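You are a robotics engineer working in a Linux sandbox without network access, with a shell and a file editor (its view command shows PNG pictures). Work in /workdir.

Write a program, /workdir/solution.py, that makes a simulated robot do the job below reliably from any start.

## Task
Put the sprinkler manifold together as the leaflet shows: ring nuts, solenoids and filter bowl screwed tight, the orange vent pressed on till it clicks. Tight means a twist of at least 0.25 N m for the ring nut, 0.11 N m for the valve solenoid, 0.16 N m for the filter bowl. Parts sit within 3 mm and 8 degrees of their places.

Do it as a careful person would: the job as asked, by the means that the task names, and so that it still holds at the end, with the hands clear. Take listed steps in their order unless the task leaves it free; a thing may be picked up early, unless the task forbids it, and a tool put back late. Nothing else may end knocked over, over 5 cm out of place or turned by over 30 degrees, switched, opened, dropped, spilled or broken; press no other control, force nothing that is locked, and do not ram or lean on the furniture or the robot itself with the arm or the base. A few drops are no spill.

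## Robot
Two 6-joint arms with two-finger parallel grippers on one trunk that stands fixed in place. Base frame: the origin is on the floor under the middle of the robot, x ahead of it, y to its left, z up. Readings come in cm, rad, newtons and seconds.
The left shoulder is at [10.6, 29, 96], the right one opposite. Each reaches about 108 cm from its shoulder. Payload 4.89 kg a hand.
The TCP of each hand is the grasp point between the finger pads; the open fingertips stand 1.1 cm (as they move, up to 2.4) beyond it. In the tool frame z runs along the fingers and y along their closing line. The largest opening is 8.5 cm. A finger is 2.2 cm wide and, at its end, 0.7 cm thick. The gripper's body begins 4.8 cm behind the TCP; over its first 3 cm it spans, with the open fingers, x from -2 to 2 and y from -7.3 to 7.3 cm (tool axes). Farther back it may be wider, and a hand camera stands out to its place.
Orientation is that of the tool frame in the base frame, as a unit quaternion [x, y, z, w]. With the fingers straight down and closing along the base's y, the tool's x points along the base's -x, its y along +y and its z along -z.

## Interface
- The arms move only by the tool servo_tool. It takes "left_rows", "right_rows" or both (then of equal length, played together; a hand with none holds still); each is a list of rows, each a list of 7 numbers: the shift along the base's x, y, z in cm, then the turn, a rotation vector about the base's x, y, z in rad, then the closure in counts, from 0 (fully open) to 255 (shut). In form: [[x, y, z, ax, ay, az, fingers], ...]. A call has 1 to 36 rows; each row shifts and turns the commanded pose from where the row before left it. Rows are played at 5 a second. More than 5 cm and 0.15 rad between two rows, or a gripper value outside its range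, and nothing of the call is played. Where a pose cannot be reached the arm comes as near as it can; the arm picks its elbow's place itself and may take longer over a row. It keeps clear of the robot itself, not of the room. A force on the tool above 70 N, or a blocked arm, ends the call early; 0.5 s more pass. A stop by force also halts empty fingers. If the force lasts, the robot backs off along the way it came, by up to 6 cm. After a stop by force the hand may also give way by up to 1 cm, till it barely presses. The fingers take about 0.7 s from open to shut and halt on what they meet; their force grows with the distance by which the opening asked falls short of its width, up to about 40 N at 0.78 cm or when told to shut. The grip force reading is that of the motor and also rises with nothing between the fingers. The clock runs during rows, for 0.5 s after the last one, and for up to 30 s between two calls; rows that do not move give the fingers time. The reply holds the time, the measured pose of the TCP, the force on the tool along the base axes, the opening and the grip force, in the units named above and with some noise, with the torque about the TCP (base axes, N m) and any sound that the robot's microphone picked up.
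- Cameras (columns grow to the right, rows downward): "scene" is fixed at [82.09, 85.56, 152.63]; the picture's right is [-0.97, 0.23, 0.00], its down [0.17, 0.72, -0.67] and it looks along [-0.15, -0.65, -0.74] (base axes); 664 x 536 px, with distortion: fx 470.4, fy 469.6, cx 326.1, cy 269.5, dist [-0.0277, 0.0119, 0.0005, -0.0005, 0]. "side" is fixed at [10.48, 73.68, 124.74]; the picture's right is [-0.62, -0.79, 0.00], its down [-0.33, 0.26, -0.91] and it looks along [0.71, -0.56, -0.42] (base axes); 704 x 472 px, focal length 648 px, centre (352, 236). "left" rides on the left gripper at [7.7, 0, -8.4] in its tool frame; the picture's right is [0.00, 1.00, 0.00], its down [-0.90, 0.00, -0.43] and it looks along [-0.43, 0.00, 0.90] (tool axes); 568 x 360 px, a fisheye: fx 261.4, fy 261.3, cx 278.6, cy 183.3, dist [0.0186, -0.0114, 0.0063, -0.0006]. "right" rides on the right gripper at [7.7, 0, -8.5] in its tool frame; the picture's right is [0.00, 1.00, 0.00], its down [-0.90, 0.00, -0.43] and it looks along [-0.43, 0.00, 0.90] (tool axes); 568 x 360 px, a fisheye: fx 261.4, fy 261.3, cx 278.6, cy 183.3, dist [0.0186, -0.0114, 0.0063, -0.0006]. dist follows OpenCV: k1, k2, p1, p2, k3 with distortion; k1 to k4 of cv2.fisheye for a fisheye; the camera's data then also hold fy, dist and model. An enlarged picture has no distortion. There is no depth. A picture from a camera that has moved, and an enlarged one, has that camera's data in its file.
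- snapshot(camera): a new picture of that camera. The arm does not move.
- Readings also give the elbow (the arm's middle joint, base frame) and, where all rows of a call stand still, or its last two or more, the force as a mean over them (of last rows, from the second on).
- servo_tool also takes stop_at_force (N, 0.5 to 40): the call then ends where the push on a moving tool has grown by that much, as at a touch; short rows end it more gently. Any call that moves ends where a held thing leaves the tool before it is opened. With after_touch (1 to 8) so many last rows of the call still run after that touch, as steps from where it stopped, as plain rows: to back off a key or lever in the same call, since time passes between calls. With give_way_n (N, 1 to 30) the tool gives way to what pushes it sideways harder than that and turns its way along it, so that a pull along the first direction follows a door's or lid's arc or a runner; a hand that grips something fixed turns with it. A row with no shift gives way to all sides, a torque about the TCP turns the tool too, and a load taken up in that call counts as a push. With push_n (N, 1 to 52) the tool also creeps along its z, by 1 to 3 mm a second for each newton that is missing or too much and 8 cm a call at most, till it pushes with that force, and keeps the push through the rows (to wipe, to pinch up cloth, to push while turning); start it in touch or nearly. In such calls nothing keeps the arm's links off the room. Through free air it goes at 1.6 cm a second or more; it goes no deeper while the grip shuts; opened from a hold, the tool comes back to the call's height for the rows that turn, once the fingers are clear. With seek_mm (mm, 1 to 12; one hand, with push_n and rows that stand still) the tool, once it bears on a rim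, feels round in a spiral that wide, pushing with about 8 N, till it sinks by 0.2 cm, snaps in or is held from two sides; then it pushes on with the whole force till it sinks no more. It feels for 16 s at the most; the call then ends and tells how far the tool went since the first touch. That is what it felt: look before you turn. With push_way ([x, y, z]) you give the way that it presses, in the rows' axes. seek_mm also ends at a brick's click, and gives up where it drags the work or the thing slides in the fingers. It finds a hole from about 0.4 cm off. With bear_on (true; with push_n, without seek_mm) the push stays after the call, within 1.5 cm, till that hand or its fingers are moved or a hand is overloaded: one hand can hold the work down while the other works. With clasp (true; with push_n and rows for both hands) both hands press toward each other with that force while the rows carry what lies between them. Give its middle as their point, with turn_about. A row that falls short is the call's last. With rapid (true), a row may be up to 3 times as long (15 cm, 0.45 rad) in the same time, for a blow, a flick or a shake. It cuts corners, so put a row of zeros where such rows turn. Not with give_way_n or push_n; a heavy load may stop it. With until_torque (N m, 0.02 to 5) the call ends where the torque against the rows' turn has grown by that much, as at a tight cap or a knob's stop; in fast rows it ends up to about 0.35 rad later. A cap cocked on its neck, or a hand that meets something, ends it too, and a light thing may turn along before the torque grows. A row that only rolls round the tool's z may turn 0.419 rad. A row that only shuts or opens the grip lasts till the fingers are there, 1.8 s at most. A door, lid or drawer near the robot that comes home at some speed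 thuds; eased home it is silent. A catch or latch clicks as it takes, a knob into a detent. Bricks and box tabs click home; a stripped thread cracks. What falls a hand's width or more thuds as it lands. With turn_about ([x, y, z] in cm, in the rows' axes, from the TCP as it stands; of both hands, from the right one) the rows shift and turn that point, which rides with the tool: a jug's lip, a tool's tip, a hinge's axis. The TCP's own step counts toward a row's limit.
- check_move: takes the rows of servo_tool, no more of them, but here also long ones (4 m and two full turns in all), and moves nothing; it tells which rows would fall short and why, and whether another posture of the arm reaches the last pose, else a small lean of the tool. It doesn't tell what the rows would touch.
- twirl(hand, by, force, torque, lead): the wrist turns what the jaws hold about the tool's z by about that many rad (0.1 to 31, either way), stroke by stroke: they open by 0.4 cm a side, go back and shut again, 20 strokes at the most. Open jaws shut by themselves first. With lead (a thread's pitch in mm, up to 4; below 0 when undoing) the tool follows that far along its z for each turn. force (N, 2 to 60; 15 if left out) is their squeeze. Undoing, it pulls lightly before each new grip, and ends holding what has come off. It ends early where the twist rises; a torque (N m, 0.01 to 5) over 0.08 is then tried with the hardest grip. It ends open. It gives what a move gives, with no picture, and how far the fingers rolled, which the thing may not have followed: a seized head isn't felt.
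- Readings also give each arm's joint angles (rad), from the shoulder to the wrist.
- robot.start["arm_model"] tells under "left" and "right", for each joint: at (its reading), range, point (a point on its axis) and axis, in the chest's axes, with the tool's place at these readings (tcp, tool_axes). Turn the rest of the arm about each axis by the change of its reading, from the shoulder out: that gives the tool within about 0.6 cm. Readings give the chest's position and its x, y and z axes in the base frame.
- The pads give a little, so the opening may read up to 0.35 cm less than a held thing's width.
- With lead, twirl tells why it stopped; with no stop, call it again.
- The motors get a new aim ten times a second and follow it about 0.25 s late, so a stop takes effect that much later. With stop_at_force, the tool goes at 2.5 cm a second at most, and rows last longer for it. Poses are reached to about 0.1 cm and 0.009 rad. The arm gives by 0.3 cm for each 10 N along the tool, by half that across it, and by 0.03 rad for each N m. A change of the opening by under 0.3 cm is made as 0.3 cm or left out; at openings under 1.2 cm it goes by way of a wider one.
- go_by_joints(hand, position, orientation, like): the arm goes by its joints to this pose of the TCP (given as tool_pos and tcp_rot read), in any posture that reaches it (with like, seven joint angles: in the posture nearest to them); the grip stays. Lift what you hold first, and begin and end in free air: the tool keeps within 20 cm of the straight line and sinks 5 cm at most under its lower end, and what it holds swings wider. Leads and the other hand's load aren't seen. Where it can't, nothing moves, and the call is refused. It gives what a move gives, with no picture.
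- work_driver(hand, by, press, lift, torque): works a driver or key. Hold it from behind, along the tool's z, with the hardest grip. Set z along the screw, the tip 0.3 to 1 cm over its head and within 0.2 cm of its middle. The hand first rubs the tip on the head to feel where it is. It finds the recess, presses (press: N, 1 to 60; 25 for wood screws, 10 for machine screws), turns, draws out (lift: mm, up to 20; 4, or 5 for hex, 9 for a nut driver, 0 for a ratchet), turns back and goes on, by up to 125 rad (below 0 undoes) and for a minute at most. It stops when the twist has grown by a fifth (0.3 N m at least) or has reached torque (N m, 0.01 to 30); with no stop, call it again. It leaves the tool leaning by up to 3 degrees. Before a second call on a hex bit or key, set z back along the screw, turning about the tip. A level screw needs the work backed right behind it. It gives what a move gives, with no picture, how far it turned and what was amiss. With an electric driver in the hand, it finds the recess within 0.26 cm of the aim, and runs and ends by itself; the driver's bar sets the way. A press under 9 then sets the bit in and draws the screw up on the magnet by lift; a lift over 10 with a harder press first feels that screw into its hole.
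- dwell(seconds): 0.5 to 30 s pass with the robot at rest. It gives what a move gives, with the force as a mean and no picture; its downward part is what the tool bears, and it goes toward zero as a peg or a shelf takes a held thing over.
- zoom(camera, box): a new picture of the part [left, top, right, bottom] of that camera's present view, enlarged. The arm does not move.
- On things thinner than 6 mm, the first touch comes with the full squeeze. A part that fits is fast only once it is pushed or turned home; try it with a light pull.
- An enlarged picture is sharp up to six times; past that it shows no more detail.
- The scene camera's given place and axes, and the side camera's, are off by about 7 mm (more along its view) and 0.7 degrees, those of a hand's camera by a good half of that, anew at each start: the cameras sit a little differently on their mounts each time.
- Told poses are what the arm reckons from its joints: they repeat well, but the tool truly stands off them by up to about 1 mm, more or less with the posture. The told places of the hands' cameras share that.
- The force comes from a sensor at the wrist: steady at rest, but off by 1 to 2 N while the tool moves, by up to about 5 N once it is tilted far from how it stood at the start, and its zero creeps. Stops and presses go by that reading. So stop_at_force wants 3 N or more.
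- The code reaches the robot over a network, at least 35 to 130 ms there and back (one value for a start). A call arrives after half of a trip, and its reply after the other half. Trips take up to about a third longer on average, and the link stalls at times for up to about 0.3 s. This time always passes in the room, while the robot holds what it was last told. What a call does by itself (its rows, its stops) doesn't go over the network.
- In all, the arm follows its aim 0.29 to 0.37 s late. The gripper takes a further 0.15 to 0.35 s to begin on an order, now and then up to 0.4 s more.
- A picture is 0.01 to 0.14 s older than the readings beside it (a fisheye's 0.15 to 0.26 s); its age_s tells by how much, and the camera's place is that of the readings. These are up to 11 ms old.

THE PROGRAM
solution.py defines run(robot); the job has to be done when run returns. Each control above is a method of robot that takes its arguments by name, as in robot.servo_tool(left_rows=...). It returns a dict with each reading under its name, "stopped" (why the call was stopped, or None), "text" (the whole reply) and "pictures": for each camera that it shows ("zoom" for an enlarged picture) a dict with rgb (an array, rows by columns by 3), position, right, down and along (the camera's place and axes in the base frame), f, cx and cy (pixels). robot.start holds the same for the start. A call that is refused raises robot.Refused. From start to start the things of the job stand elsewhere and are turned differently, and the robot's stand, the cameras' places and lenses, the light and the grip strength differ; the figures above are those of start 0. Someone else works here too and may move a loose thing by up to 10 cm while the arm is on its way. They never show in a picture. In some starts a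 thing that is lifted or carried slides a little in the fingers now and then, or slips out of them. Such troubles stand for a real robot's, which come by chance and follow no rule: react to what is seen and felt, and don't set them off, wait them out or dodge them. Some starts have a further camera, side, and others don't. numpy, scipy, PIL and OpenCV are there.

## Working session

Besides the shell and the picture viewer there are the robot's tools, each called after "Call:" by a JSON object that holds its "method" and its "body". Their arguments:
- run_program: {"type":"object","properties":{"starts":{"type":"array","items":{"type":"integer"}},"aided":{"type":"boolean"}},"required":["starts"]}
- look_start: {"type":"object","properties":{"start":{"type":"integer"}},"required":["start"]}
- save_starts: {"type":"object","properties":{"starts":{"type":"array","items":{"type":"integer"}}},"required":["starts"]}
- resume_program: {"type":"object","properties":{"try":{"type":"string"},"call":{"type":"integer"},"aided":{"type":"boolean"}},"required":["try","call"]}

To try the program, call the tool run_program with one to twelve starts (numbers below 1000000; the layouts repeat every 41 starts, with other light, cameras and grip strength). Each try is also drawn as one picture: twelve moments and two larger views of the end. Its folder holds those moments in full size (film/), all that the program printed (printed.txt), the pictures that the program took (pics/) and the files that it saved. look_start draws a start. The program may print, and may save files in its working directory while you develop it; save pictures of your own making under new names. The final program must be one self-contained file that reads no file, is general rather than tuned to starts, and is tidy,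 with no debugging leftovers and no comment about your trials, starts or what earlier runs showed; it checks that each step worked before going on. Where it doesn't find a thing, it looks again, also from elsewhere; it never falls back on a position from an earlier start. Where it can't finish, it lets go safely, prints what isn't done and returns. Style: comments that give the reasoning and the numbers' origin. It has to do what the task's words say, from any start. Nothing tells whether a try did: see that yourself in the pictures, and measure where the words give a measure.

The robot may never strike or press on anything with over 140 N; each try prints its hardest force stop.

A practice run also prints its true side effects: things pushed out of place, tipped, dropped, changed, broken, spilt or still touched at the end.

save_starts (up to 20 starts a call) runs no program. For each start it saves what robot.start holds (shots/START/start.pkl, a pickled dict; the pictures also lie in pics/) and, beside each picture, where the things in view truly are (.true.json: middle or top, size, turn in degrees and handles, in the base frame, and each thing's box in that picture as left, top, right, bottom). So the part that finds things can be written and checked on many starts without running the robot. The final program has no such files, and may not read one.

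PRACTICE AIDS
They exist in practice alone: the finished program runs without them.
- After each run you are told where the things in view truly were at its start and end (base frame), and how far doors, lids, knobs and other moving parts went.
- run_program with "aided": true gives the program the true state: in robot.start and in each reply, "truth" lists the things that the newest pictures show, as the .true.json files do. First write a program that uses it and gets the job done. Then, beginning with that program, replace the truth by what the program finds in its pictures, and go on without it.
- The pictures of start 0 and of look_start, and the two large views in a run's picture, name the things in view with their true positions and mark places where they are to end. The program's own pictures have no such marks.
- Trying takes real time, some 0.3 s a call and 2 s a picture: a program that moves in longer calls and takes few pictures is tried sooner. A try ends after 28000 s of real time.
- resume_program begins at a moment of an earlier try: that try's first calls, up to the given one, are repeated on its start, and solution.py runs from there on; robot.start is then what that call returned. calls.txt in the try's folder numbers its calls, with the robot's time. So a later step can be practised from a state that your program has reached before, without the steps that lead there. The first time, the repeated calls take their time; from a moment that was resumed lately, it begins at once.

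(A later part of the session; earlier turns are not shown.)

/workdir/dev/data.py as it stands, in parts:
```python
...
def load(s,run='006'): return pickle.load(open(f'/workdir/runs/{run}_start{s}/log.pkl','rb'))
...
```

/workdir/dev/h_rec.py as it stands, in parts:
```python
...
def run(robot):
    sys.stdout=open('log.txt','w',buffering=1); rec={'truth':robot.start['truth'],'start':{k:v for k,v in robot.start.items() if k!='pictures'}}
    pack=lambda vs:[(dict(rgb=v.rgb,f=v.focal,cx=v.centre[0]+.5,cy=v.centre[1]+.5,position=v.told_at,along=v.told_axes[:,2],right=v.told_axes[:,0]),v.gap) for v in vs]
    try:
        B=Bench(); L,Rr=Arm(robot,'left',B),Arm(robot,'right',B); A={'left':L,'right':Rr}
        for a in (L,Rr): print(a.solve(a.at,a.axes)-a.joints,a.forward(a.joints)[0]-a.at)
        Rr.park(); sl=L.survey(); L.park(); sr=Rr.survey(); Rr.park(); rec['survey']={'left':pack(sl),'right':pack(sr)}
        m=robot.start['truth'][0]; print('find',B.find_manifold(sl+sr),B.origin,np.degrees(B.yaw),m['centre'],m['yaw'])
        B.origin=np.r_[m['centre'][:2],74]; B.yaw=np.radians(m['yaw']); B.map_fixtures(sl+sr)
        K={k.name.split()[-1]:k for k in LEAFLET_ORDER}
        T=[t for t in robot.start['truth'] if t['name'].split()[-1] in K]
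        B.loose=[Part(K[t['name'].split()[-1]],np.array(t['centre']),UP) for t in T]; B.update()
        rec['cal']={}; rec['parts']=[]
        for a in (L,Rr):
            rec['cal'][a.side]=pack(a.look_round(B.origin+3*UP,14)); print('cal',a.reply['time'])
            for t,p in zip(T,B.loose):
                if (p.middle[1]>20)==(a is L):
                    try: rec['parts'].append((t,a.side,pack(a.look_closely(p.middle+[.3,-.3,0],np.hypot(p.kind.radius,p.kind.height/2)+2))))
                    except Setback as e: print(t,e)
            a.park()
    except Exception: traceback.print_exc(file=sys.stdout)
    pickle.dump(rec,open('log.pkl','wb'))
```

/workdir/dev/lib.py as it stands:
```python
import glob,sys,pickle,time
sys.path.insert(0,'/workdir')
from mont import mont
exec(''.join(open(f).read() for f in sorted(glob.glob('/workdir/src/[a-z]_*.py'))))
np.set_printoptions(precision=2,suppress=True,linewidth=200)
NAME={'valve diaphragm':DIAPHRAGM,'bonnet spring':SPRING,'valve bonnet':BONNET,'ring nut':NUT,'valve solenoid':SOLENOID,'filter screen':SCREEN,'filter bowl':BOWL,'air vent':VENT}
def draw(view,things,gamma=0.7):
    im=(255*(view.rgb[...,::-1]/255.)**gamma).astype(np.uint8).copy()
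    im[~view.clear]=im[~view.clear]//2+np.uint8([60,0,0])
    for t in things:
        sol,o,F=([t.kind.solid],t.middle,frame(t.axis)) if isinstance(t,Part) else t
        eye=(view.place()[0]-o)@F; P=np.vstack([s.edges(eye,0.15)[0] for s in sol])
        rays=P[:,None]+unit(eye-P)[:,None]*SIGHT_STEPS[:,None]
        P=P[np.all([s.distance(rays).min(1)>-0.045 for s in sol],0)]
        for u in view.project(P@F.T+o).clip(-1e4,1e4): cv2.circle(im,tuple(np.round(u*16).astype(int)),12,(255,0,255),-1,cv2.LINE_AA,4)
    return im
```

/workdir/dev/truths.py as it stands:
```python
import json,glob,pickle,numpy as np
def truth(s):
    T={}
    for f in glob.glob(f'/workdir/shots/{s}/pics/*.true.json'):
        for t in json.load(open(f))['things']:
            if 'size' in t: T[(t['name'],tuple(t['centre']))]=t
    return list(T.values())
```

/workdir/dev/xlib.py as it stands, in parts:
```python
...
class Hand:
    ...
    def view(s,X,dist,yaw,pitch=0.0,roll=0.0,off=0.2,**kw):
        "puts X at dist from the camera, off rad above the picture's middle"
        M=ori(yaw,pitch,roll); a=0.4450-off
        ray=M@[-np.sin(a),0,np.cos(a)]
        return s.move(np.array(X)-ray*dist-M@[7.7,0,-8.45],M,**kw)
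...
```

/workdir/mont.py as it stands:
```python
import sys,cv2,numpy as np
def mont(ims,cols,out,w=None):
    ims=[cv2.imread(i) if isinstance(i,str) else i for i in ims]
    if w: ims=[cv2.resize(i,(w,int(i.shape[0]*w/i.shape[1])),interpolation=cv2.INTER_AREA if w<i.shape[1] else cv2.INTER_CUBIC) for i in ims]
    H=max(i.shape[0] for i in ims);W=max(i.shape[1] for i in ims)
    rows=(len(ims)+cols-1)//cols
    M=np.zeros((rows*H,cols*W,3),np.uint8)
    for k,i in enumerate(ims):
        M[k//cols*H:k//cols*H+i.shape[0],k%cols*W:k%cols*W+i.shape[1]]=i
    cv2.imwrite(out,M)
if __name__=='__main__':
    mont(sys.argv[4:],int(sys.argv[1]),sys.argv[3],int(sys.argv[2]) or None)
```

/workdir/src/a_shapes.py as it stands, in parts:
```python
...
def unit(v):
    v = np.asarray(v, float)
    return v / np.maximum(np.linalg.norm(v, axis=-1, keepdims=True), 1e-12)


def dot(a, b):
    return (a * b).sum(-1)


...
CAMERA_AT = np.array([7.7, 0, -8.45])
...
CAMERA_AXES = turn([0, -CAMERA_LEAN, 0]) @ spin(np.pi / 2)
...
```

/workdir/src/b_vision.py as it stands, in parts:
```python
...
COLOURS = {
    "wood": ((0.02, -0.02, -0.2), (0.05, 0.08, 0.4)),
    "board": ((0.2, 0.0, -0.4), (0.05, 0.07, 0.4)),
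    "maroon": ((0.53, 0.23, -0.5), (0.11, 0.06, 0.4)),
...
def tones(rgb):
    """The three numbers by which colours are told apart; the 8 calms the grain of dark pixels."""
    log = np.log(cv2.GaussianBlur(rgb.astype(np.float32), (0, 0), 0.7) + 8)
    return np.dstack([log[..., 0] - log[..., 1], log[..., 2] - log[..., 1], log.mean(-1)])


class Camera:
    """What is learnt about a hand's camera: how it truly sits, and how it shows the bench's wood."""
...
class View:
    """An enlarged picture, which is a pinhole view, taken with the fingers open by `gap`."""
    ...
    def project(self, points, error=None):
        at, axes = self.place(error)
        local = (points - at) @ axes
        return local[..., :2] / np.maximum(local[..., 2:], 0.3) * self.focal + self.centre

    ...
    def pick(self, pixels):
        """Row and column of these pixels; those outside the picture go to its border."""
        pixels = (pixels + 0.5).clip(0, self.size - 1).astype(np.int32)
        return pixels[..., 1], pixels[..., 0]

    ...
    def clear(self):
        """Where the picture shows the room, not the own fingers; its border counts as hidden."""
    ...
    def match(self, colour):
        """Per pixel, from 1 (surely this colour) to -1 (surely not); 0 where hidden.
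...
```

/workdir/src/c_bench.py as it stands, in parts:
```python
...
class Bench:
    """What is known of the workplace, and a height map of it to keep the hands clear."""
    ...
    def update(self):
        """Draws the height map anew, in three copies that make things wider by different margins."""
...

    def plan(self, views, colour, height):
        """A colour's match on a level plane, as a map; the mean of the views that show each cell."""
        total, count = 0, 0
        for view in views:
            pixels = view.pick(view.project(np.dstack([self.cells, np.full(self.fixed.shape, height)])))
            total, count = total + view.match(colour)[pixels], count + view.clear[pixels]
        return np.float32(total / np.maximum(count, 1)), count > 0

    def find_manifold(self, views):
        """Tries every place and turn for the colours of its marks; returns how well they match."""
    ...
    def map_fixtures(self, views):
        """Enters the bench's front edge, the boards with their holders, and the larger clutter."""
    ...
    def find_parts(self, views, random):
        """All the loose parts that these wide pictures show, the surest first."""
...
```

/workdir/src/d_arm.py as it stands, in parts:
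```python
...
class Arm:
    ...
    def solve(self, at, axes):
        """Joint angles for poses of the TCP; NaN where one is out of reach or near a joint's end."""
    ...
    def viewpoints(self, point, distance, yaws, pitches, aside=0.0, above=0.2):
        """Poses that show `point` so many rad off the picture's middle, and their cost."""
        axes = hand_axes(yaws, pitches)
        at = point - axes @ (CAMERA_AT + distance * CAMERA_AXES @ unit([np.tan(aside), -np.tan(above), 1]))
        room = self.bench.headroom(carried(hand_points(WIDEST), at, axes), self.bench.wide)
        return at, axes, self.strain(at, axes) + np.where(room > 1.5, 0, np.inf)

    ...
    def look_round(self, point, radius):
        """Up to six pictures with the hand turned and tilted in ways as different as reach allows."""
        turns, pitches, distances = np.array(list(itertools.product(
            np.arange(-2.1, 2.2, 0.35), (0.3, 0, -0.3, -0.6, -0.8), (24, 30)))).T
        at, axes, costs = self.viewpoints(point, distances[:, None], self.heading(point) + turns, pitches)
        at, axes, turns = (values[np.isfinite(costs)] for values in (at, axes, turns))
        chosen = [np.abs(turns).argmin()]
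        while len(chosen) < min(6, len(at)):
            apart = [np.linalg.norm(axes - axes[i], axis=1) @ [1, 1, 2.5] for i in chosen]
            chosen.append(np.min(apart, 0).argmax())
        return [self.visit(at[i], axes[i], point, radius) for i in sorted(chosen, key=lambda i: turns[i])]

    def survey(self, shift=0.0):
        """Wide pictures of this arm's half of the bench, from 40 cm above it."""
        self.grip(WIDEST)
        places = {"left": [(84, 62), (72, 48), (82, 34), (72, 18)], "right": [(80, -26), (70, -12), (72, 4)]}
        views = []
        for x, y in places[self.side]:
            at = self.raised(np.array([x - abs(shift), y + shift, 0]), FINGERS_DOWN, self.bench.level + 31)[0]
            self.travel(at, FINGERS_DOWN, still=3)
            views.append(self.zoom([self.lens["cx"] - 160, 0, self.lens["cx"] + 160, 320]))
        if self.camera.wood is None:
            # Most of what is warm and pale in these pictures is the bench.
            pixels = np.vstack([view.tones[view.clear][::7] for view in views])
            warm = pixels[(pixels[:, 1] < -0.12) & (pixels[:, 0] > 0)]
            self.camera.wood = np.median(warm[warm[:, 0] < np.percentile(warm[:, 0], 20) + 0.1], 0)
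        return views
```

```bash
cd /workdir; python3 - <<'E'
import re
p='src/d_arm.py'; s=open(p).read()
s=s.replace("""        at = point - axes @ (CAMERA_AT + distance * CAMERA_AXES @ unit([np.tan(aside), -np.tan(above), 1]))
""","""        sight = CAMERA_AXES @ unit([np.tan(aside), -np.tan(above), 1])
        at = point - dot(axes, (CAMERA_AT + np.multiply.outer(distance, sight))[..., None, :])
""")
s=s.replace("self.viewpoints(point, distances[:, None], ","self.viewpoints(point, distances, ")
open(p,'w').write(s)
E
cat > dev/mock.py <<'E'
# kinematic stand-in for the robot: no physics, grey pictures
import pickle,numpy as np
from scipy.spatial.transform import Rotation as Ro
class Refused(Exception): pass
class Mock:
    Refused=Refused
    def __init__(s,st,G):
        s.start=st; s.G=G; s.r={k:v for k,v in st.items() if k not in('pictures',)}; s.calls=0; s.pics=0
        s.arms={k:G['Arm'](s,k,G['Bench']()) for k in('left','right')}
    def servo_tool(s,**k):
        s.calls+=1
        for side in('left','right'):
            rows=k.get(side+'_rows')
            if not rows: continue
            assert len(rows)<=36
            at=np.array(s.r[side+'_tool_pos']); R=Ro.from_quat(s.r[side+'_tcp_rot'])
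            for r in rows:
                assert np.linalg.norm(r[:3])<=5 and np.linalg.norm(r[3:6])<=0.15001,r
                at=at+r[:3]; R=Ro.from_rotvec(r[3:6])*R
                j=s.arms[side].solve(at,R.as_matrix())
                if np.isnan(j[0]): print('   mock: unreachable row',side,at)
                else: s.r[side+'_joint angles']=np.insert(j,2,0)
            s.r[side+'_tool_pos']=at; s.r[side+'_tcp_rot']=R.as_quat(); s.r[side+'_finger_gap']=8.52*(1-rows[-1][6]/255); s.r['time']+=0.2*len(rows)+0.6
        s.r['stopped']=None; s.r['text']=''
        return dict(s.r)
    def zoom(s,camera,box):
        s.pics+=1
        at=np.array(s.r[camera+'_tool_pos']); R=Ro.from_quat(s.r[camera+'_tcp_rot']).as_matrix(); A=R@s.G['CAMERA_AXES']
        assert box[0]>=0 and box[1]>=0 and box[2]<=568 and box[3]<=360,box
        return {'pictures':{'zoom':dict(rgb=np.full((568,568,3),(180,150,110),np.uint8),f=400,cx=284,cy=284,position=at+R@s.G['CAMERA_AT'],along=A[:,2],right=A[:,0])}}
E
cat > dev/t_mock.py <<'E'
from lib import *
from mock import Mock
exec(open('h_rec.py').read().replace("sys.stdout=open('log.txt','w',buffering=1); ","").replace("pickle.dump(rec,open('log.pkl','wb'))","").replace("B.map_fixtures(sl+sr)","B.fixed[:]=75").replace("print('find',B.find_manifold(sl+sr),B.origin,np.degrees(B.yaw),m['centre'],m['yaw'])","pass"))
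for s in (0,7,11):
    st=pickle.load(open(f'../shots/{s}/start.pkl','rb')); st['truth']=pickle.load(open(f'../runs/013_start{s}/log.pkl','rb'))['truth']
    r=Mock(st,globals()); t=time.time(); run(r); print(s,r.calls,r.pics,r.r['time'],time.time()-t)
E
cd dev; OMP_NUM_THREADS=1 python3 t_mock.py
```

```text
[-0. -0. -0. -0. -0. -0.] [-0.01 -0.02 -0.05]
[ 0. -0.  0.  0.  0.  0.] [ 0.02 -0.05 -0.02]
cal 51.00000000000001
cal 125.39999999999998
0 78 58 173.60000000000005 1.1223883628845215
[-0.  0. -0. -0. -0. -0.] [ 0.01  0.01 -0.  ]
[ 0. -0.  0.  0. -0.  0.] [ 0.06 -0.   -0.01]
cal 50.0
cal 121.99999999999999
7 78 58 168.60000000000002 1.0766186714172363
[-0.  0.  0. -0. -0. -0.] [0.05 0.01 0.08]
[ 0.  0.  0.  0. -0.  0.] [ 0.05 -0.03  0.07]
cal 49.6
cal 122.2
11 80 58 170.20000000000007 1.0476372241973877
```

```bash
cd /workdir/dev; cat > t_survey.py <<'E'
from lib import *
def load(s,run):
    d=pickle.load(open(f'../runs/{run}_start{s}/log.pkl','rb')); cams={k:Camera() for k in('left','right')}; V={}
    for side,cam in cams.items():
        V[side]=views=[View(p,cam,g) for p,g in d['survey'][side]]
        pixels = np.vstack([view.tones[view.clear][::7] for view in views])
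        warm = pixels[(pixels[:, 1] < -0.12) & (pixels[:, 0] > 0)]
        cam.wood = np.median(warm[warm[:, 0] < np.percentile(warm[:, 0], 20) + 0.1], 0)
    return d,cams,V
if __name__=='__main__':
    ims=[]
    for s in (11,26):
        d,cams,V=load(s,'013'); print(s,[c.wood for c in cams.values()])
        for v in (V['left'][2],V['left'][3],V['right'][2]):
            ims+= [v.rgb[...,::-1].copy(), np.uint8(127+127*np.dstack([v.match('black'),v.match('wood'),v.match('board')]))]
    mont(ims,6,'../tmp/m.png',300)
E
python3 t_survey.py
```

```text
11 [array([ 0.2 , -0.37,  5.06], dtype=float32), array([ 0.09, -0.15,  5.13], dtype=float32)]
26 [array([ 0.2 , -0.4 ,  4.92], dtype=float32), array([ 0.03, -0.14,  5.  ], dtype=float32)]
```

View /workdir/tmp/m.png

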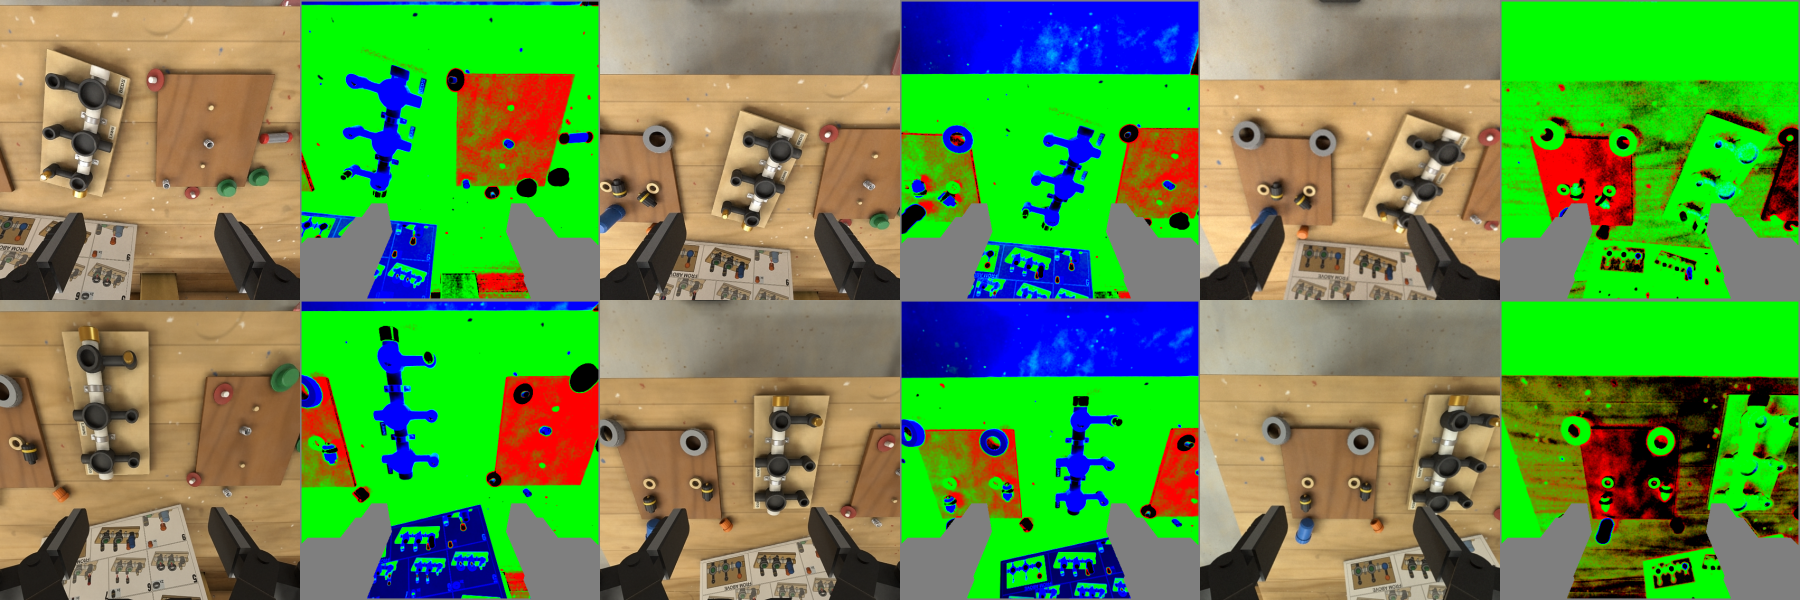

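```bash
cd /workdir/dev; cat > t_survey.py <<'E'
from lib import *
def wood_of(views):
    grid=np.dstack(np.meshgrid(np.arange(62,100,.5),np.arange(-35,65,.5),[74.0])).reshape(-1,3) if 0 else np.array(list(itertools.product(np.arange(62,100,.5),np.arange(-35,65,.5),[74.0])))
    P=[]
    for v in views:
        px=v.pick(v.project(grid)); P.append(v.tones[px][v.clear[px]])
    P=np.vstack(P); w=np.median(P,0)
    for r in (0.1,0.07,0.05,0.05,0.05): w=np.median(P[np.linalg.norm((P-w)[:,:2],axis=1)<r],0)
    return w
def load(s,run):
    d=pickle.load(open(f'../runs/{run}_start{s}/log.pkl','rb')); cams={k:Camera() for k in('left','right')}; V={}
    for side,cam in cams.items():
        V[side]=views=[View(p,cam,g) for p,g in d['survey'][side]]
        cam.wood=wood_of(views)
    return d,cams,V
if __name__=='__main__':
    ims=[]
    for s in (0,4,7,8,11,18,24,26):
        d,cams,V=load(s,'013'); print(s,[c.wood for c in cams.values()])
        for t in d['truth']:
            if t['name']=='parts board':
                g=np.array(list(itertools.product(np.arange(-9,9,.5),np.arange(-9,9,.5),[0])))+[*t['centre'][:2],75.2]
                o=[]
                for v in V['left']+V['right']:
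                    px=v.pick(v.project(g)); a=v.tones[px][v.clear[px]]
                    if len(a)>600: o.append(np.median(a,0)-v.camera.wood)
                print('    ',t['centre'],t['yaw'],*o)
E
python3 t_survey.py
```

```text
0 [array([ 0.17, -0.28,  5.02], dtype=float32), array([ 0.11, -0.24,  5.11], dtype=float32)]
     [83.0, 46.5, 75.0] -90.0 [ 0.13 -0.02 -0.38] [ 0.12 -0.02 -0.28] [ 0.14 -0.05 -0.34] [ 0.14 -0.05 -0.25]
     [82.6, -10.8, 75.0] -89.0 [ 0.09  0.04 -0.16] [ 0.13 -0.04 -0.38] [ 0.11  0.01 -0.35] [ 0.1   0.03 -0.31]
4 [array([ 0.13, -0.31,  5.16], dtype=float32), array([ 0.17, -0.33,  5.15], dtype=float32)]
     [82.7, -15.6, 75.0] -94.0 [ 0.08  0.02 -0.19] [ 0.11 -0.04 -0.31] [ 0.1  -0.01 -0.27] [ 0.08  0.02 -0.22]
     [83.0, 41.5, 75.0] -90.0 [ 0.11 -0.03 -0.3 ] [ 0.11 -0.03 -0.29] [ 0.12 -0.06 -0.33] [ 0.12 -0.06 -0.29] [ 0.12 -0.04 -0.33]
7 [array([ 0.14, -0.28,  5.22], dtype=float32), array([ 0.13, -0.28,  5.13], dtype=float32)]
     [83.0, 51.5, 75.0] -90.0 [ 0.12 -0.03 -0.29] [ 0.12 -0.03 -0.34] [ 0.13 -0.07 -0.35] [ 0.13 -0.06 -0.34]
     [85.1, -6.0, 75.0] -94.0 [ 0.08  0.03 -0.19] [ 0.13 -0.06 -0.34] [ 0.11 -0.02 -0.32] [ 0.1   0.01 -0.32]
8 [array([ 0.19, -0.32,  5.14], dtype=float32), array([ 0.17, -0.33,  5.2 ], dtype=float32)]
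     [82.3, -9.4, 75.0] -86.0 [ 0.08  0.03 -0.11] [ 0.12 -0.06 -0.31] [ 0.11 -0.02 -0.29] [ 0.09  0.01 -0.28]
11 [array([ 0.2 , -0.37,  5.08], dtype=float32), array([ 0.21, -0.39,  5.14], dtype=float32)]
     [83.0, 46.5, 75.0] -90.0 [ 0.12 -0.03 -0.21] [ 0.11 -0.02 -0.26] [ 0.13 -0.05 -0.29] [ 0.13 -0.05 -0.29]
18 [array([ 0.16, -0.29,  5.13], dtype=float32), array([ 0.17, -0.28,  5.28], dtype=float32)]
     [83.0, 46.5, 75.0] -90.0 [ 0.11 -0.04 -0.31] [ 0.11 -0.04 -0.3 ] [ 0.13 -0.07 -0.37] [ 0.13 -0.07 -0.27]
24 [array([ 0.15, -0.29,  5.08], dtype=float32), array([ 0.16, -0.28,  5.14], dtype=float32)]
     [83.0, -10.0, 75.0] -83.0 [ 0.08  0.03 -0.17] [ 0.12 -0.06 -0.31] [ 0.11 -0.03 -0.28] [ 0.09  0.   -0.25]
     [83.0, 46.5, 75.0] -90.0 [ 0.11 -0.03 -0.17] [ 0.11 -0.03 -0.3 ] [ 0.13 -0.07 -0.34] [ 0.13 -0.06 -0.33]
26 [array([ 0.21, -0.41,  4.93], dtype=float32), array([ 0.18, -0.4 ,  5.06], dtype=float32)]
     [83.0, 56.5, 75.0] -90.0 [ 0.13 -0.04 -0.31] [ 0.12 -0.03 -0.31] [ 0.14 -0.06 -0.32]
     [83.0, -0.5, 75.0] -90.0 [ 0.1   0.01 -0.19] [ 0.13 -0.06 -0.31] [ 0.12 -0.03 -0.33] [ 0.11 -0.01 -0.32]
```

```bash
cd /workdir; python3 - <<'E'
p='src/d_arm.py'; s=open(p).read()
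a=s.index("        if self.camera.wood is None:\n"); b=s.index("        return views\n",a)
s=s[:a]+"""        if self.camera.wood is None:
            self.camera.wood = self.bench.commonest_tone(views)
"""+s[b:]
open(p,'w').write(s)
p='src/c_bench.py'; s=open(p).read()
s=s.replace('''    def plan(self, views, colour, height):''','''    def commonest_tone(self, views):
        """The tone of the bench's wood: it covers most of the plane that lies before the robot."""
        plane = np.array(list(itertools.product(np.arange(62, 100, 0.5), np.arange(-35, 65, 0.5), [self.level])))
        pixels = [view.pick(view.project(plane)) for view in views]
        samples = np.vstack([view.tones[pixel][view.clear[pixel]] for view, pixel in zip(views, pixels)])
        tone = np.median(samples, 0)
        for width in (0.1, 0.07, 0.05, 0.05):
            tone = np.median(samples[np.linalg.norm((samples - tone)[:, :2], axis=1) < width], 0)
        return tone

    def plan(self, views, colour, height):''')
open(p,'w').write(s)
p='src/b_vision.py'; s=open(p).read()
s=s.replace('"wood": ((0.02, -0.02, -0.2), (0.05, 0.08, 0.4))','"wood": ((0.0, 0.0, -0.1), (0.04, 0.07, 0.4))').replace('"board": ((0.2, 0.0, -0.4), (0.05, 0.07, 0.4))','"board": ((0.12, -0.03, -0.35), (0.04, 0.07, 0.4))')
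open(p,'w').write(s)
E
cd dev; cat > t_survey.py <<'E'
from lib import *
def load(s,run):
    d=pickle.load(open(f'../runs/{run}_start{s}/log.pkl','rb')); cams={k:Camera() for k in('left','right')}; V={}
    for side,cam in cams.items():
        V[side]=views=[View(p,cam,g) for p,g in d['survey'][side]]
        cam.wood=Bench().commonest_tone(views)
    return d,cams,V
def mapim(B):
    h=np.uint8(np.clip((B.heights-72)*25,0,255)); im=cv2.applyColorMap(h,cv2.COLORMAP_TURBO); im[B.bare]=im[B.bare]//2+127
    return im[::-1,::-1].copy()
if __name__=='__main__':
    ims=[]
    for s in (0,4,7,8,11,18,24,26):
        d,cams,V=load(s,'013'); B=Bench(); vs=V['left']+V['right']; t=time.time(); q=B.find_manifold(vs); m=d['truth'][0]; t1=time.time()
        B.map_fixtures(vs); t2=time.time(); P=B.find_parts(vs,np.random.default_rng(0)); B.loose=[p for _,p in P]; B.update()
        print(s,round(q,2),B.origin[:2]-m['centre'][:2],(np.degrees(B.yaw)-m['yaw']+180)%360-180,np.diff([t,t1,t2,time.time()]))
        T=[t for t in d['truth'] if t['name'] in NAME]
        for q,p in P:
            e=[np.linalg.norm(p.middle-t['centre']) for t in T if NAME[t['name']] is p.kind]; e=min(e+[99])
            if e>0.9: print('    extra',p.kind.name,p.middle,round(q,2),round(e,1))
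        for t in T:
            e=[(np.linalg.norm(p.middle-t['centre']),q) for q,p in P if NAME[t['name']] is p.kind]; e=min(e+[(99,0)])
            if e[0]>0.9: print('    missed',t['name'],t['centre'],np.round(e,2))
        print('    ',' '.join(f'{p.kind.name[-4:]}{q:.2f}' for q,p in P))
        ims.append(mapim(B))
    mont(ims,3,'../tmp/m.png',600)
E
OMP_NUM_THREADS=1 python3 t_survey.py
```

```text
0 0.75 [-0.1 -0.3] -1.0 [3.47 0.62 9.41]
    extra ring nut [ 98.84 -38.46  77.06] 0.9 28.5
    extra ring nut [58.26 61.78 76.67] 0.85 74.8
    extra ring nut [108.66 -39.83  76.49] 0.82 37.3
    extra solenoid [125.84 -49.28  75.88] 0.79 54.0
    extra filter bowl [83.9  70.32 77.15] 0.79 86.8
    extra ring nut [53.54 43.9  77.73] 0.78 59.2
    extra ring nut [59.18 18.09 77.37] 0.78 33.5
    extra solenoid [86.92 93.86 76.44] 0.77 94.4
    extra filter bowl [74.38 75.65 77.41] 0.76 93.3
    extra filter bowl [76.75 68.97 76.91] 0.73 86.4
    extra air vent [93.71 -8.23 75.81] 0.69 1.0
    extra diaphragm [59.81 72.99 75.82] 0.66 39.6
    extra spring [ 59.44 -43.23  75.81] 0.62 97.3
    extra spring [51.44 16.79 75.82] 0.61 50.6
    extra spring [ 51.06 -35.36  76.12] 0.59 93.9
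    extra filter screen [110.47  93.86  76.16] 0.58 43.2
    extra solenoid [59.21  4.93 76.45] 0.52 26.6
    extra filter screen [103.47  20.62  76.84] 0.31 40.2
    missed valve diaphragm [79.9, 38.9, 76.2] [39.57  0.66]
    missed bonnet spring [78.1, 59.8, 74.8] [23.31  0.86]
    missed valve diaphragm [94.7, 41.5, 76.2] [47.    0.66]
    missed filter screen [87.4, 57.4, 78.1] [40.15  0.31]
    missed ring nut [76.0, -10.9, 76.1] [33.54  0.78]
    missed valve solenoid [87.2, -11.5, 76.5] [32.46  0.52]
    missed ring nut [76.6, -20.7, 76.1] [28.48  0.9 ]
    missed valve solenoid [85.2, -0.5, 76.5] [26.55  0.52]
    missed air vent [93.7, -8.3, 76.8] [0.99 0.69]
     nnet0.99 nnet0.95  nut0.90 ring0.86  nut0.85  nut0.82 noid0.79 bowl0.79  nut0.78  nut0.78 noid0.77 bowl0.76 bowl0.73 vent0.69 bowl0.68 ragm0.66 ring0.62 ring0.61 ring0.59 reen0.58 noid0.52 reen0.31
4 0.76 [-0.2  0.4] 0.0 [2.94 0.54 6.48]
    extra ring nut [76.6  89.15 76.47] 0.87 98.1
    extra ring nut [116.22 -42.98  77.48] 0.85 48.6
    extra solenoid [111.65 -43.09  76.48] 0.76 43.1
    extra filter bowl [76.41 64.28 76.93] 0.75 86.4
    extra ring nut [105.13  35.82  76.95] 0.74 52.4
    extra spring [59.65 61.38 76.12] 0.73 23.2
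    extra ring nut [116.87  -0.73  77.11] 0.69 39.9
    extra spring [97.18 88.94 75.23] 0.67 51.1
    extra filter bowl [70.92 76.37 76.08] 0.64 99
    extra spring [ 51.9  -35.6   76.14] 0.62 82.0
    extra spring [51.21 44.07 75.24] 0.62 23.0
    extra spring [90.72 88.05 76.33] 0.61 47.7
    extra filter bowl [ 96.16 -19.28  77.3 ] 0.52 0.9
    extra solenoid [125.97  26.26  76.69] 0.45 51.7
    extra filter screen [104.45  88.03  76.88] 0.45 56.6
    extra filter screen [120.7  -43.51  76.41] 0.37 91.6
    extra air vent [ 99.69 -11.14  76.04] 0.34 1.1
    extra diaphragm [106.86  87.87  75.86] 0.27 47.3
    missed valve diaphragm [85.3, 34.2, 76.2] [57.84  0.27]
    missed bonnet spring [74.2, 43.3, 76.3] [23.02  0.62]
    missed valve diaphragm [98.0, 41.4, 75.0] [47.31  0.27]
    missed bonnet spring [100.2, 36.5, 75.1] [47.59  0.73]
    missed filter screen [78.5, 37.8, 78.1] [56.55  0.45]
    missed ring nut [77.8, -8.9, 76.1] [39.93  0.69]
    missed valve solenoid [84.7, -4.8, 76.5] [46.82  0.76]
    missed ring nut [70.9, -25.6, 75.7] [48.57  0.85]
    missed valve solenoid [78.6, -15.4, 76.5] [43.11  0.76]
    missed filter bowl [96.0, -19.9, 76.6] [0.95 0.52]
    missed air vent [100.0, -12.1, 75.6] [1.1  0.34]
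     nnet0.93 nnet0.91  nut0.87  nut0.85 noid0.76 bowl0.75  nut0.74 ring0.73  nut0.69 ring0.67 bowl0.64 ring0.62 ring0.62 ring0.61 bowl0.52 noid0.45 reen0.45 reen0.37 vent0.34 ragm0.27
7 0.69 [-0.2 -0.4] -1.0 [2.85 0.54 7.91]
    extra ring nut [58.44 62.61 77.28] 0.85 74.7
    extra spring [ 81.15 -18.75  75.43] 0.8 67.8
    extra ring nut [58.43 55.93 77.12] 0.79 68.2
    extra ring nut [59.18 15.67 77.38] 0.78 30.2
    extra ring nut [59.01  6.44 77.86] 0.77 22.9
    extra ring nut [115.33  42.41  76.5 ] 0.76 56.6
    extra diaphragm [59.33 74.09 75.56] 0.75 37.5
    extra filter bowl [72.94 82.52 76.98] 0.74 97.1
    extra solenoid [52.63 46.7  77.01] 0.68 71.2
    extra filter bowl [77.03 74.13 77.25] 0.67 88.0
    extra spring [ 60.19 -32.11  76.62] 0.57 83.5
    extra spring [ 50.18 -31.05  76.41] 0.55 85.4
    extra filter screen [104.19  19.96  76.52] 0.35 47.7
    extra solenoid [123.99 -41.57  75.64] 0.29 46.1
    missed valve diaphragm [95.7, 41.8, 75.9] [21.17  0.94]
    missed filter screen [89.9, 65.5, 76.9] [47.73  0.35]
    missed ring nut [87.7, -7.0, 76.1] [31.73  0.77]
    missed valve solenoid [85.1, -16.9, 76.5] [46.06  0.29]
    missed ring nut [74.5, -10.3, 76.1] [22.87  0.77]
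    missed valve solenoid [80.6, -18.8, 75.3] [49.    0.29]
     nnet0.99 nnet0.97 ragm0.94 ring0.91 ring0.88  nut0.85 ring0.80  nut0.79  nut0.78  nut0.77  nut0.76 ragm0.75 bowl0.74 noid0.68 bowl0.67 bowl0.66 ring0.57 ring0.55 vent0.53 reen0.35 noid0.29
8 0.7 [0.2 0.1] 2.0 [2.75 0.56 7.66]
    extra bonnet [83.19 53.62 75.73] 0.95 1.0
    extra ring nut [91.26 93.61 77.33] 0.83 92.7
    extra ring nut [115.37   3.55  77.  ] 0.81 28.9
    extra filter bowl [84.02 70.69 77.46] 0.78 86.6
    extra ring nut [102.63  15.23  77.79] 0.78 21.5
    extra filter bowl [74.42 76.21 76.6 ] 0.77 94.2
    extra ring nut [87.67 93.35 76.84] 0.77 92.4
    extra ring nut [103.01  31.01  78.22] 0.75 34.3
    extra solenoid [52.41 43.73 77.13] 0.69 60.3
    extra spring [ 51.06 -35.36  76.12] 0.59 83.3
    extra solenoid [125.21 -44.39  75.99] 0.57 45.9
    extra solenoid [78.03 63.89 76.14] 0.52 70.8
    extra spring [60.3  21.65 75.8 ] 0.49 33.6
    extra filter screen [53.04 45.99 76.99] 0.41 30.5
    missed bonnet spring [75.3, 52.2, 76.3] [34.04  0.49]
    missed valve diaphragm [94.0, 34.7, 75.8] [19.29  0.87]
    missed bonnet spring [89.3, 38.6, 76.3] [33.59  0.49]
    missed valve bonnet [82.7, 53.5, 76.6] [1.01 0.95]
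    missed filter screen [77.7, 63.9, 75.1] [30.53  0.41]
    missed ring nut [86.6, 1.0, 76.1] [21.5   0.78]
    missed valve solenoid [85.7, -6.5, 76.5] [54.74  0.57]
    missed ring nut [71.8, -12.6, 76.1] [41.57  0.78]
    missed valve solenoid [87.2, -18.7, 76.5] [45.88  0.57]
     nnet0.95 nnet0.90 ragm0.87 bowl0.84  nut0.83  nut0.81 bowl0.78  nut0.78 bowl0.77  nut0.77  nut0.75 noid0.69 ring0.59 noid0.57 noid0.52 ring0.49 reen0.41 vent0.40
11 0.59 [0.  0.1] 2.0 [2.8  0.56 7.8 ]
    extra ring nut [117.7  -11.09  76.05] 0.82 45.6
    extra ring nut [108.58  94.8   76.94] 0.8 99
    extra ring nut [109.71  27.59  76.49] 0.79 46.7
    extra solenoid [59.61 61.61 76.82] 0.74 74.4
    extra filter bowl [76.1  68.96 77.13] 0.74 87.4
    extra filter bowl [74.06 75.94 77.89] 0.74 94.6
    extra ring nut [107.67  20.1   77.82] 0.69 40.8
    extra solenoid [52.37 44.84 76.89] 0.68 63.0
    extra ring nut [106.08   4.52  77.26] 0.67 33.5
    extra diaphragm [111.48  92.49  76.74] 0.66 49.7
    extra spring [ 50.26 -34.62  76.62] 0.65 84.5
    extra filter bowl [71.1  82.15 76.09] 0.63 99
    extra spring [ 59.52 -45.06  76.37] 0.62 89.7
    extra spring [121.61  16.03  76.58] 0.53 35.5
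    extra diaphragm [86.29 94.03 75.84] 0.49 50.3
    extra solenoid [104.23 -10.32  76.47] 0.46 16.6
    missed valve diaphragm [72.0, 34.6, 75.8] [61.12  0.49]
    missed bonnet spring [83.9, 46.5, 76.3] [48.49  0.53]
    missed valve diaphragm [97.2, 44.9, 75.0] [49.72  0.66]
    missed bonnet spring [93.6, 37.9, 76.3] [35.54  0.53]
    missed ring nut [73.1, -1.4, 75.8] [33.54  0.67]
    missed valve solenoid [87.9, -7.2, 76.5] [7.21 0.42]
    missed ring nut [71.5, -17.0, 75.9] [40.75  0.67]
     nnet0.95 nnet0.91 reen0.89  nut0.82  nut0.80  nut0.79 noid0.74 bowl0.74 bowl0.74  nut0.69 noid0.68 bowl0.67  nut0.67 ragm0.66 ring0.65 bowl0.63 ring0.62 ring0.53 vent0.49 ragm0.49 noid0.46 noid0.42
18 0.63 [-0.2 -0.3] -2.0 [2.88 0.56 7.23]
    extra ring nut [87.84 92.19 77.54] 0.88 90.7
    extra spring [60.27 74.45 76.02] 0.88 35.8
    extra ring nut [108.8   94.49  77.01] 0.86 96.9
    extra filter bowl [82.97 70.02 78.28] 0.77 85.6
    extra spring [ 81.3  -27.34  76.18] 0.76 74.6
    extra ring nut [58.74  3.57 76.99] 0.75 22.0
    extra ring nut [106.11  34.45  77.34] 0.74 41.5
    extra solenoid [51.45 69.86 75.55] 0.74 89.1
    extra filter bowl [74.37 75.63 76.42] 0.71 92.9
    extra spring [ 50.04 -35.08  76.12] 0.7 92.5
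    extra filter bowl [71.76 80.62 77.01] 0.63 98.4
    extra solenoid [58.88  6.58 76.42] 0.57 30.8
    extra filter screen [108.84  92.07  77.05] 0.55 51.3
    extra solenoid [ 59.22 -24.33  76.46] 0.5 22.0
    extra diaphragm [112.12  92.7   75.78] 0.47 54.0
    extra air vent [ 89.14 -11.12  76.02] 0.4 1.0
    missed valve diaphragm [74.3, 35.8, 76.2] [68.33  0.47]
    missed bonnet spring [92.9, 59.8, 75.1] [14.15  0.85]
    missed valve diaphragm [96.8, 40.9, 75.6] [54.02  0.47]
    missed filter screen [85.2, 46.5, 78.1] [51.35  0.55]
    missed ring nut [80.6, 1.8, 75.8] [21.96  0.75]
    missed valve solenoid [81.9, -13.9, 76.5] [24.97  0.5 ]
    missed ring nut [77.9, -22.1, 75.9] [32.05  0.75]
    missed valve solenoid [81.1, -26.3, 75.3] [22.   0.5]
    missed air vent [89.7, -10.9, 76.8] [0.99 0.4 ]
     nnet0.98  nut0.88 ring0.88  nut0.86 ring0.85 nnet0.84 bowl0.77 ring0.76  nut0.75  nut0.74 noid0.74 bowl0.71 ring0.70 bowl0.63 noid0.57 reen0.55 noid0.50 ragm0.47 vent0.40 bowl0.32
24 0.7 [0.  0.1] -1.0 [2.59 0.55 7.9 ]
    extra filter bowl [ 93.88 -13.73  76.66] 0.8 1.0
    extra filter bowl [81.8  70.63 77.67] 0.78 85.0
    extra ring nut [59.41 19.04 77.49] 0.77 25.7
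    extra spring [ 92.07 -24.63  76.09] 0.77 59.4
    extra ring nut [59.09  2.84 77.49] 0.77 14.8
    extra filter bowl [74.49 76.07 76.76] 0.76 91.6
    extra ring nut [104.43  34.92  76.91] 0.76 49.5
    extra ring nut [121.76  -0.56  75.99] 0.75 49.2
    extra ring nut [58.64 60.46 76.98] 0.75 65.0
    extra diaphragm [59.12 72.53 75.01] 0.73 46.3
    extra filter bowl [77.   69.83 76.77] 0.71 85.0
    extra diaphragm [111.5   92.91  76.45] 0.67 50.9
    extra solenoid [125.21 -42.81  76.13] 0.66 37.8
    extra spring [ 50.1  -35.11  75.99] 0.65 84.0
    extra spring [ 59.49 -42.58  75.91] 0.62 85.8
    extra spring [51.81 17.09 75.99] 0.56 36.6
    extra spring [97.17 17.21 76.37] 0.56 17.4
    extra solenoid [120.66   8.52  76.49] 0.55 43.0
    missed valve diaphragm [86.0, 34.8, 75.9] [46.33  0.73]
    missed bonnet spring [72.1, 47.6, 76.3] [36.64  0.56]
    missed valve diaphragm [99.1, 43.6, 75.0] [49.35  0.73]
    missed bonnet spring [96.9, 34.6, 75.1] [17.44  0.56]
    missed filter screen [90.1, 60.0, 76.9] [99  0]
    missed ring nut [72.6, -3.0, 76.1] [14.78  0.77]
    missed valve solenoid [92.5, -23.9, 75.3] [37.79  0.66]
    missed ring nut [72.2, -16.3, 76.1] [23.24  0.77]
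    missed valve solenoid [84.0, -19.0, 76.5] [45.84  0.55]
    missed filter bowl [93.0, -13.6, 77.2] [1.04 0.8 ]
     nnet0.94 nnet0.90 bowl0.80 bowl0.78  nut0.77 ring0.77  nut0.77 bowl0.76  nut0.76  nut0.75  nut0.75 ragm0.73 bowl0.71 ragm0.67 noid0.66 ring0.65 ring0.62 ring0.56 ring0.56 noid0.55 vent0.54
26 0.83 [-0.2 -0.4] 0.0 [2.88 0.56 7.32]
    extra ring nut [53.14 48.92 77.99] 0.84 47.2
    extra filter bowl [74.18 86.53 77.37] 0.79 97.3
    extra ring nut [58.56 46.81 77.29] 0.79 43.2
    extra filter bowl [76.95 78.26 77.35] 0.79 88.6
    extra ring nut [104.79  33.2   76.93] 0.77 41.4
    extra solenoid [60.06 64.65 76.49] 0.74 62.3
    extra ring nut [102.26  39.99  77.06] 0.71 44.4
    extra spring [113.23  12.63  75.97] 0.69 44.7
    extra ring nut [125.41  13.28  76.19] 0.67 52.5
    extra spring [116.49  46.61  75.  ] 0.59 21.0
    extra solenoid [55.87 47.07 76.51] 0.54 49.2
    extra filter screen [125.75   7.54  77.09] 0.41 80.7
    extra filter screen [53.18 48.43 77.35] 0.41 31.7
    extra solenoid [125.67 -39.4   75.54] 0.4 48.9
    extra spring [ 51.31 -29.59  76.34] 0.39 89.3
    missed bonnet spring [81.1, 54.6, 76.3] [36.31  0.59]
    missed valve diaphragm [93.1, 44.8, 75.9] [19.26  0.88]
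    missed bonnet spring [96.9, 54.2, 75.1] [21.01  0.59]
    missed filter screen [75.6, 70.8, 76.9] [31.68  0.41]
    missed ring nut [73.4, 6.3, 76.1] [41.35  0.77]
    missed valve solenoid [85.7, 7.9, 76.5] [49.23  0.54]
    missed ring nut [71.5, -11.6, 75.6] [55.83  0.77]
    missed valve solenoid [89.1, -7.0, 76.5] [48.87  0.4 ]
     nnet0.97 nnet0.91 ragm0.88  nut0.84 bowl0.81 bowl0.79  nut0.79 bowl0.79  nut0.77 vent0.76 noid0.74  nut0.71 ring0.69  nut0.67 ring0.59 noid0.54 reen0.41 reen0.41 noid0.40 ring0.39
```

View /workdir/tmp/m.png

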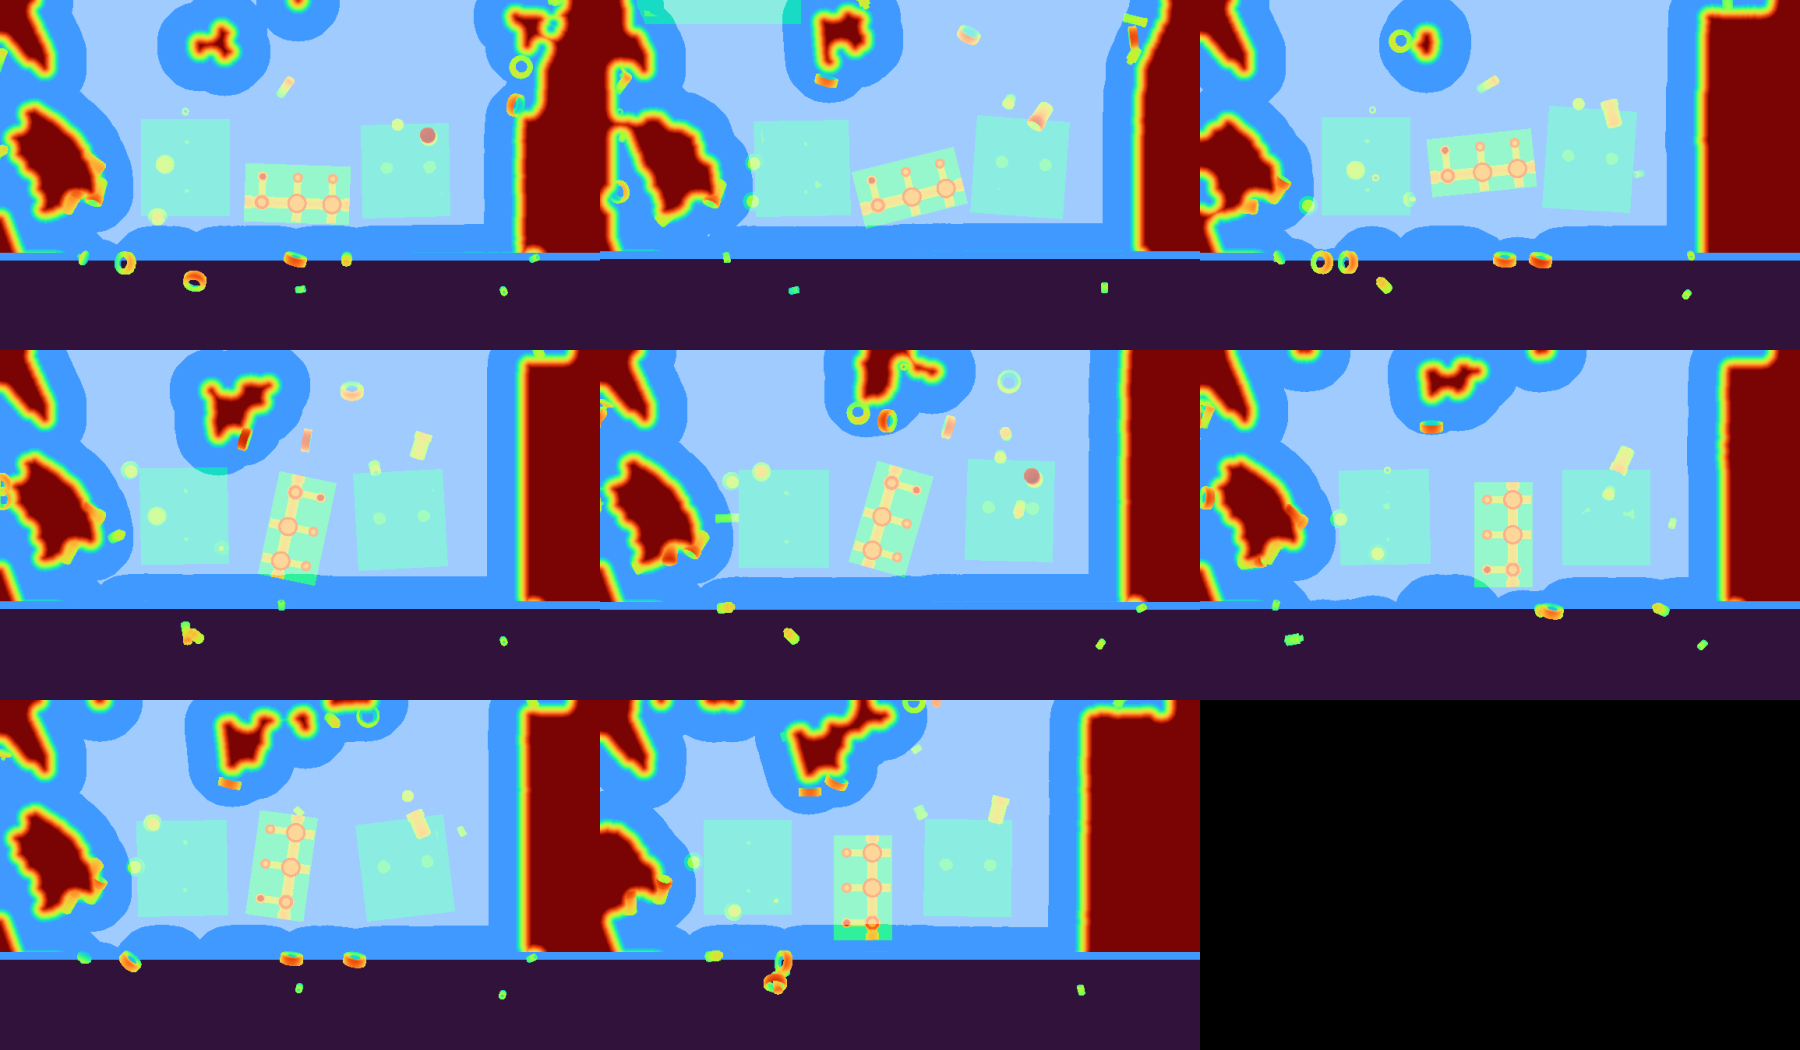

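```bash
cd /workdir/dev; python3 - <<'E'
from truths import *
import json,glob,collections
names=collections.Counter()
for s in range(28):
    for f in glob.glob(f'/workdir/shots/{s}/pics/*.true.json'):
        for t in json.load(open(f))['things']: names[t['name']]+=1
print(names)
t=json.load(open(glob.glob('/workdir/shots/0/pics/*scene*.true.json')[0])); print({k:v for k,v in t.items() if k!='things'}); print([x for x in t['things'] if 'size' not in x or x['name'] in('sprinkler manifold',)])
E
ls /workdir/shots; cd ..; python3 mont.py 6 330 tmp/m.png $(for s in $(seq 0 23); do ls shots/$s/pics/*scene*.png; done)
```

```text
Counter({'valve diaphragm': 224, 'bonnet spring': 224, 'valve bonnet': 224, 'ring nut': 224, 'valve solenoid': 224, 'parts board': 188, 'sprinkler manifold': 112, 'filter screen': 112, 'filter bowl': 112, 'air vent': 112, 'blue painting t-shirt': 4})
{'time_s': 0.0}
[{'name': 'sprinkler manifold', 'centre': [76.1, 17.9, 77.5], 'size': [27.0, 15.0, 7.0], 'yaw': -91.0, 'tilt': 0, 'foot_top_z': [74.0, 81.0], 'box': [237, 226, 326, 343]}]
0
1
10
11
12
13
14
15
16
17
18
19
2
20
21
22
23
24
25
26
27
3
4
5
6
7
8
9
```

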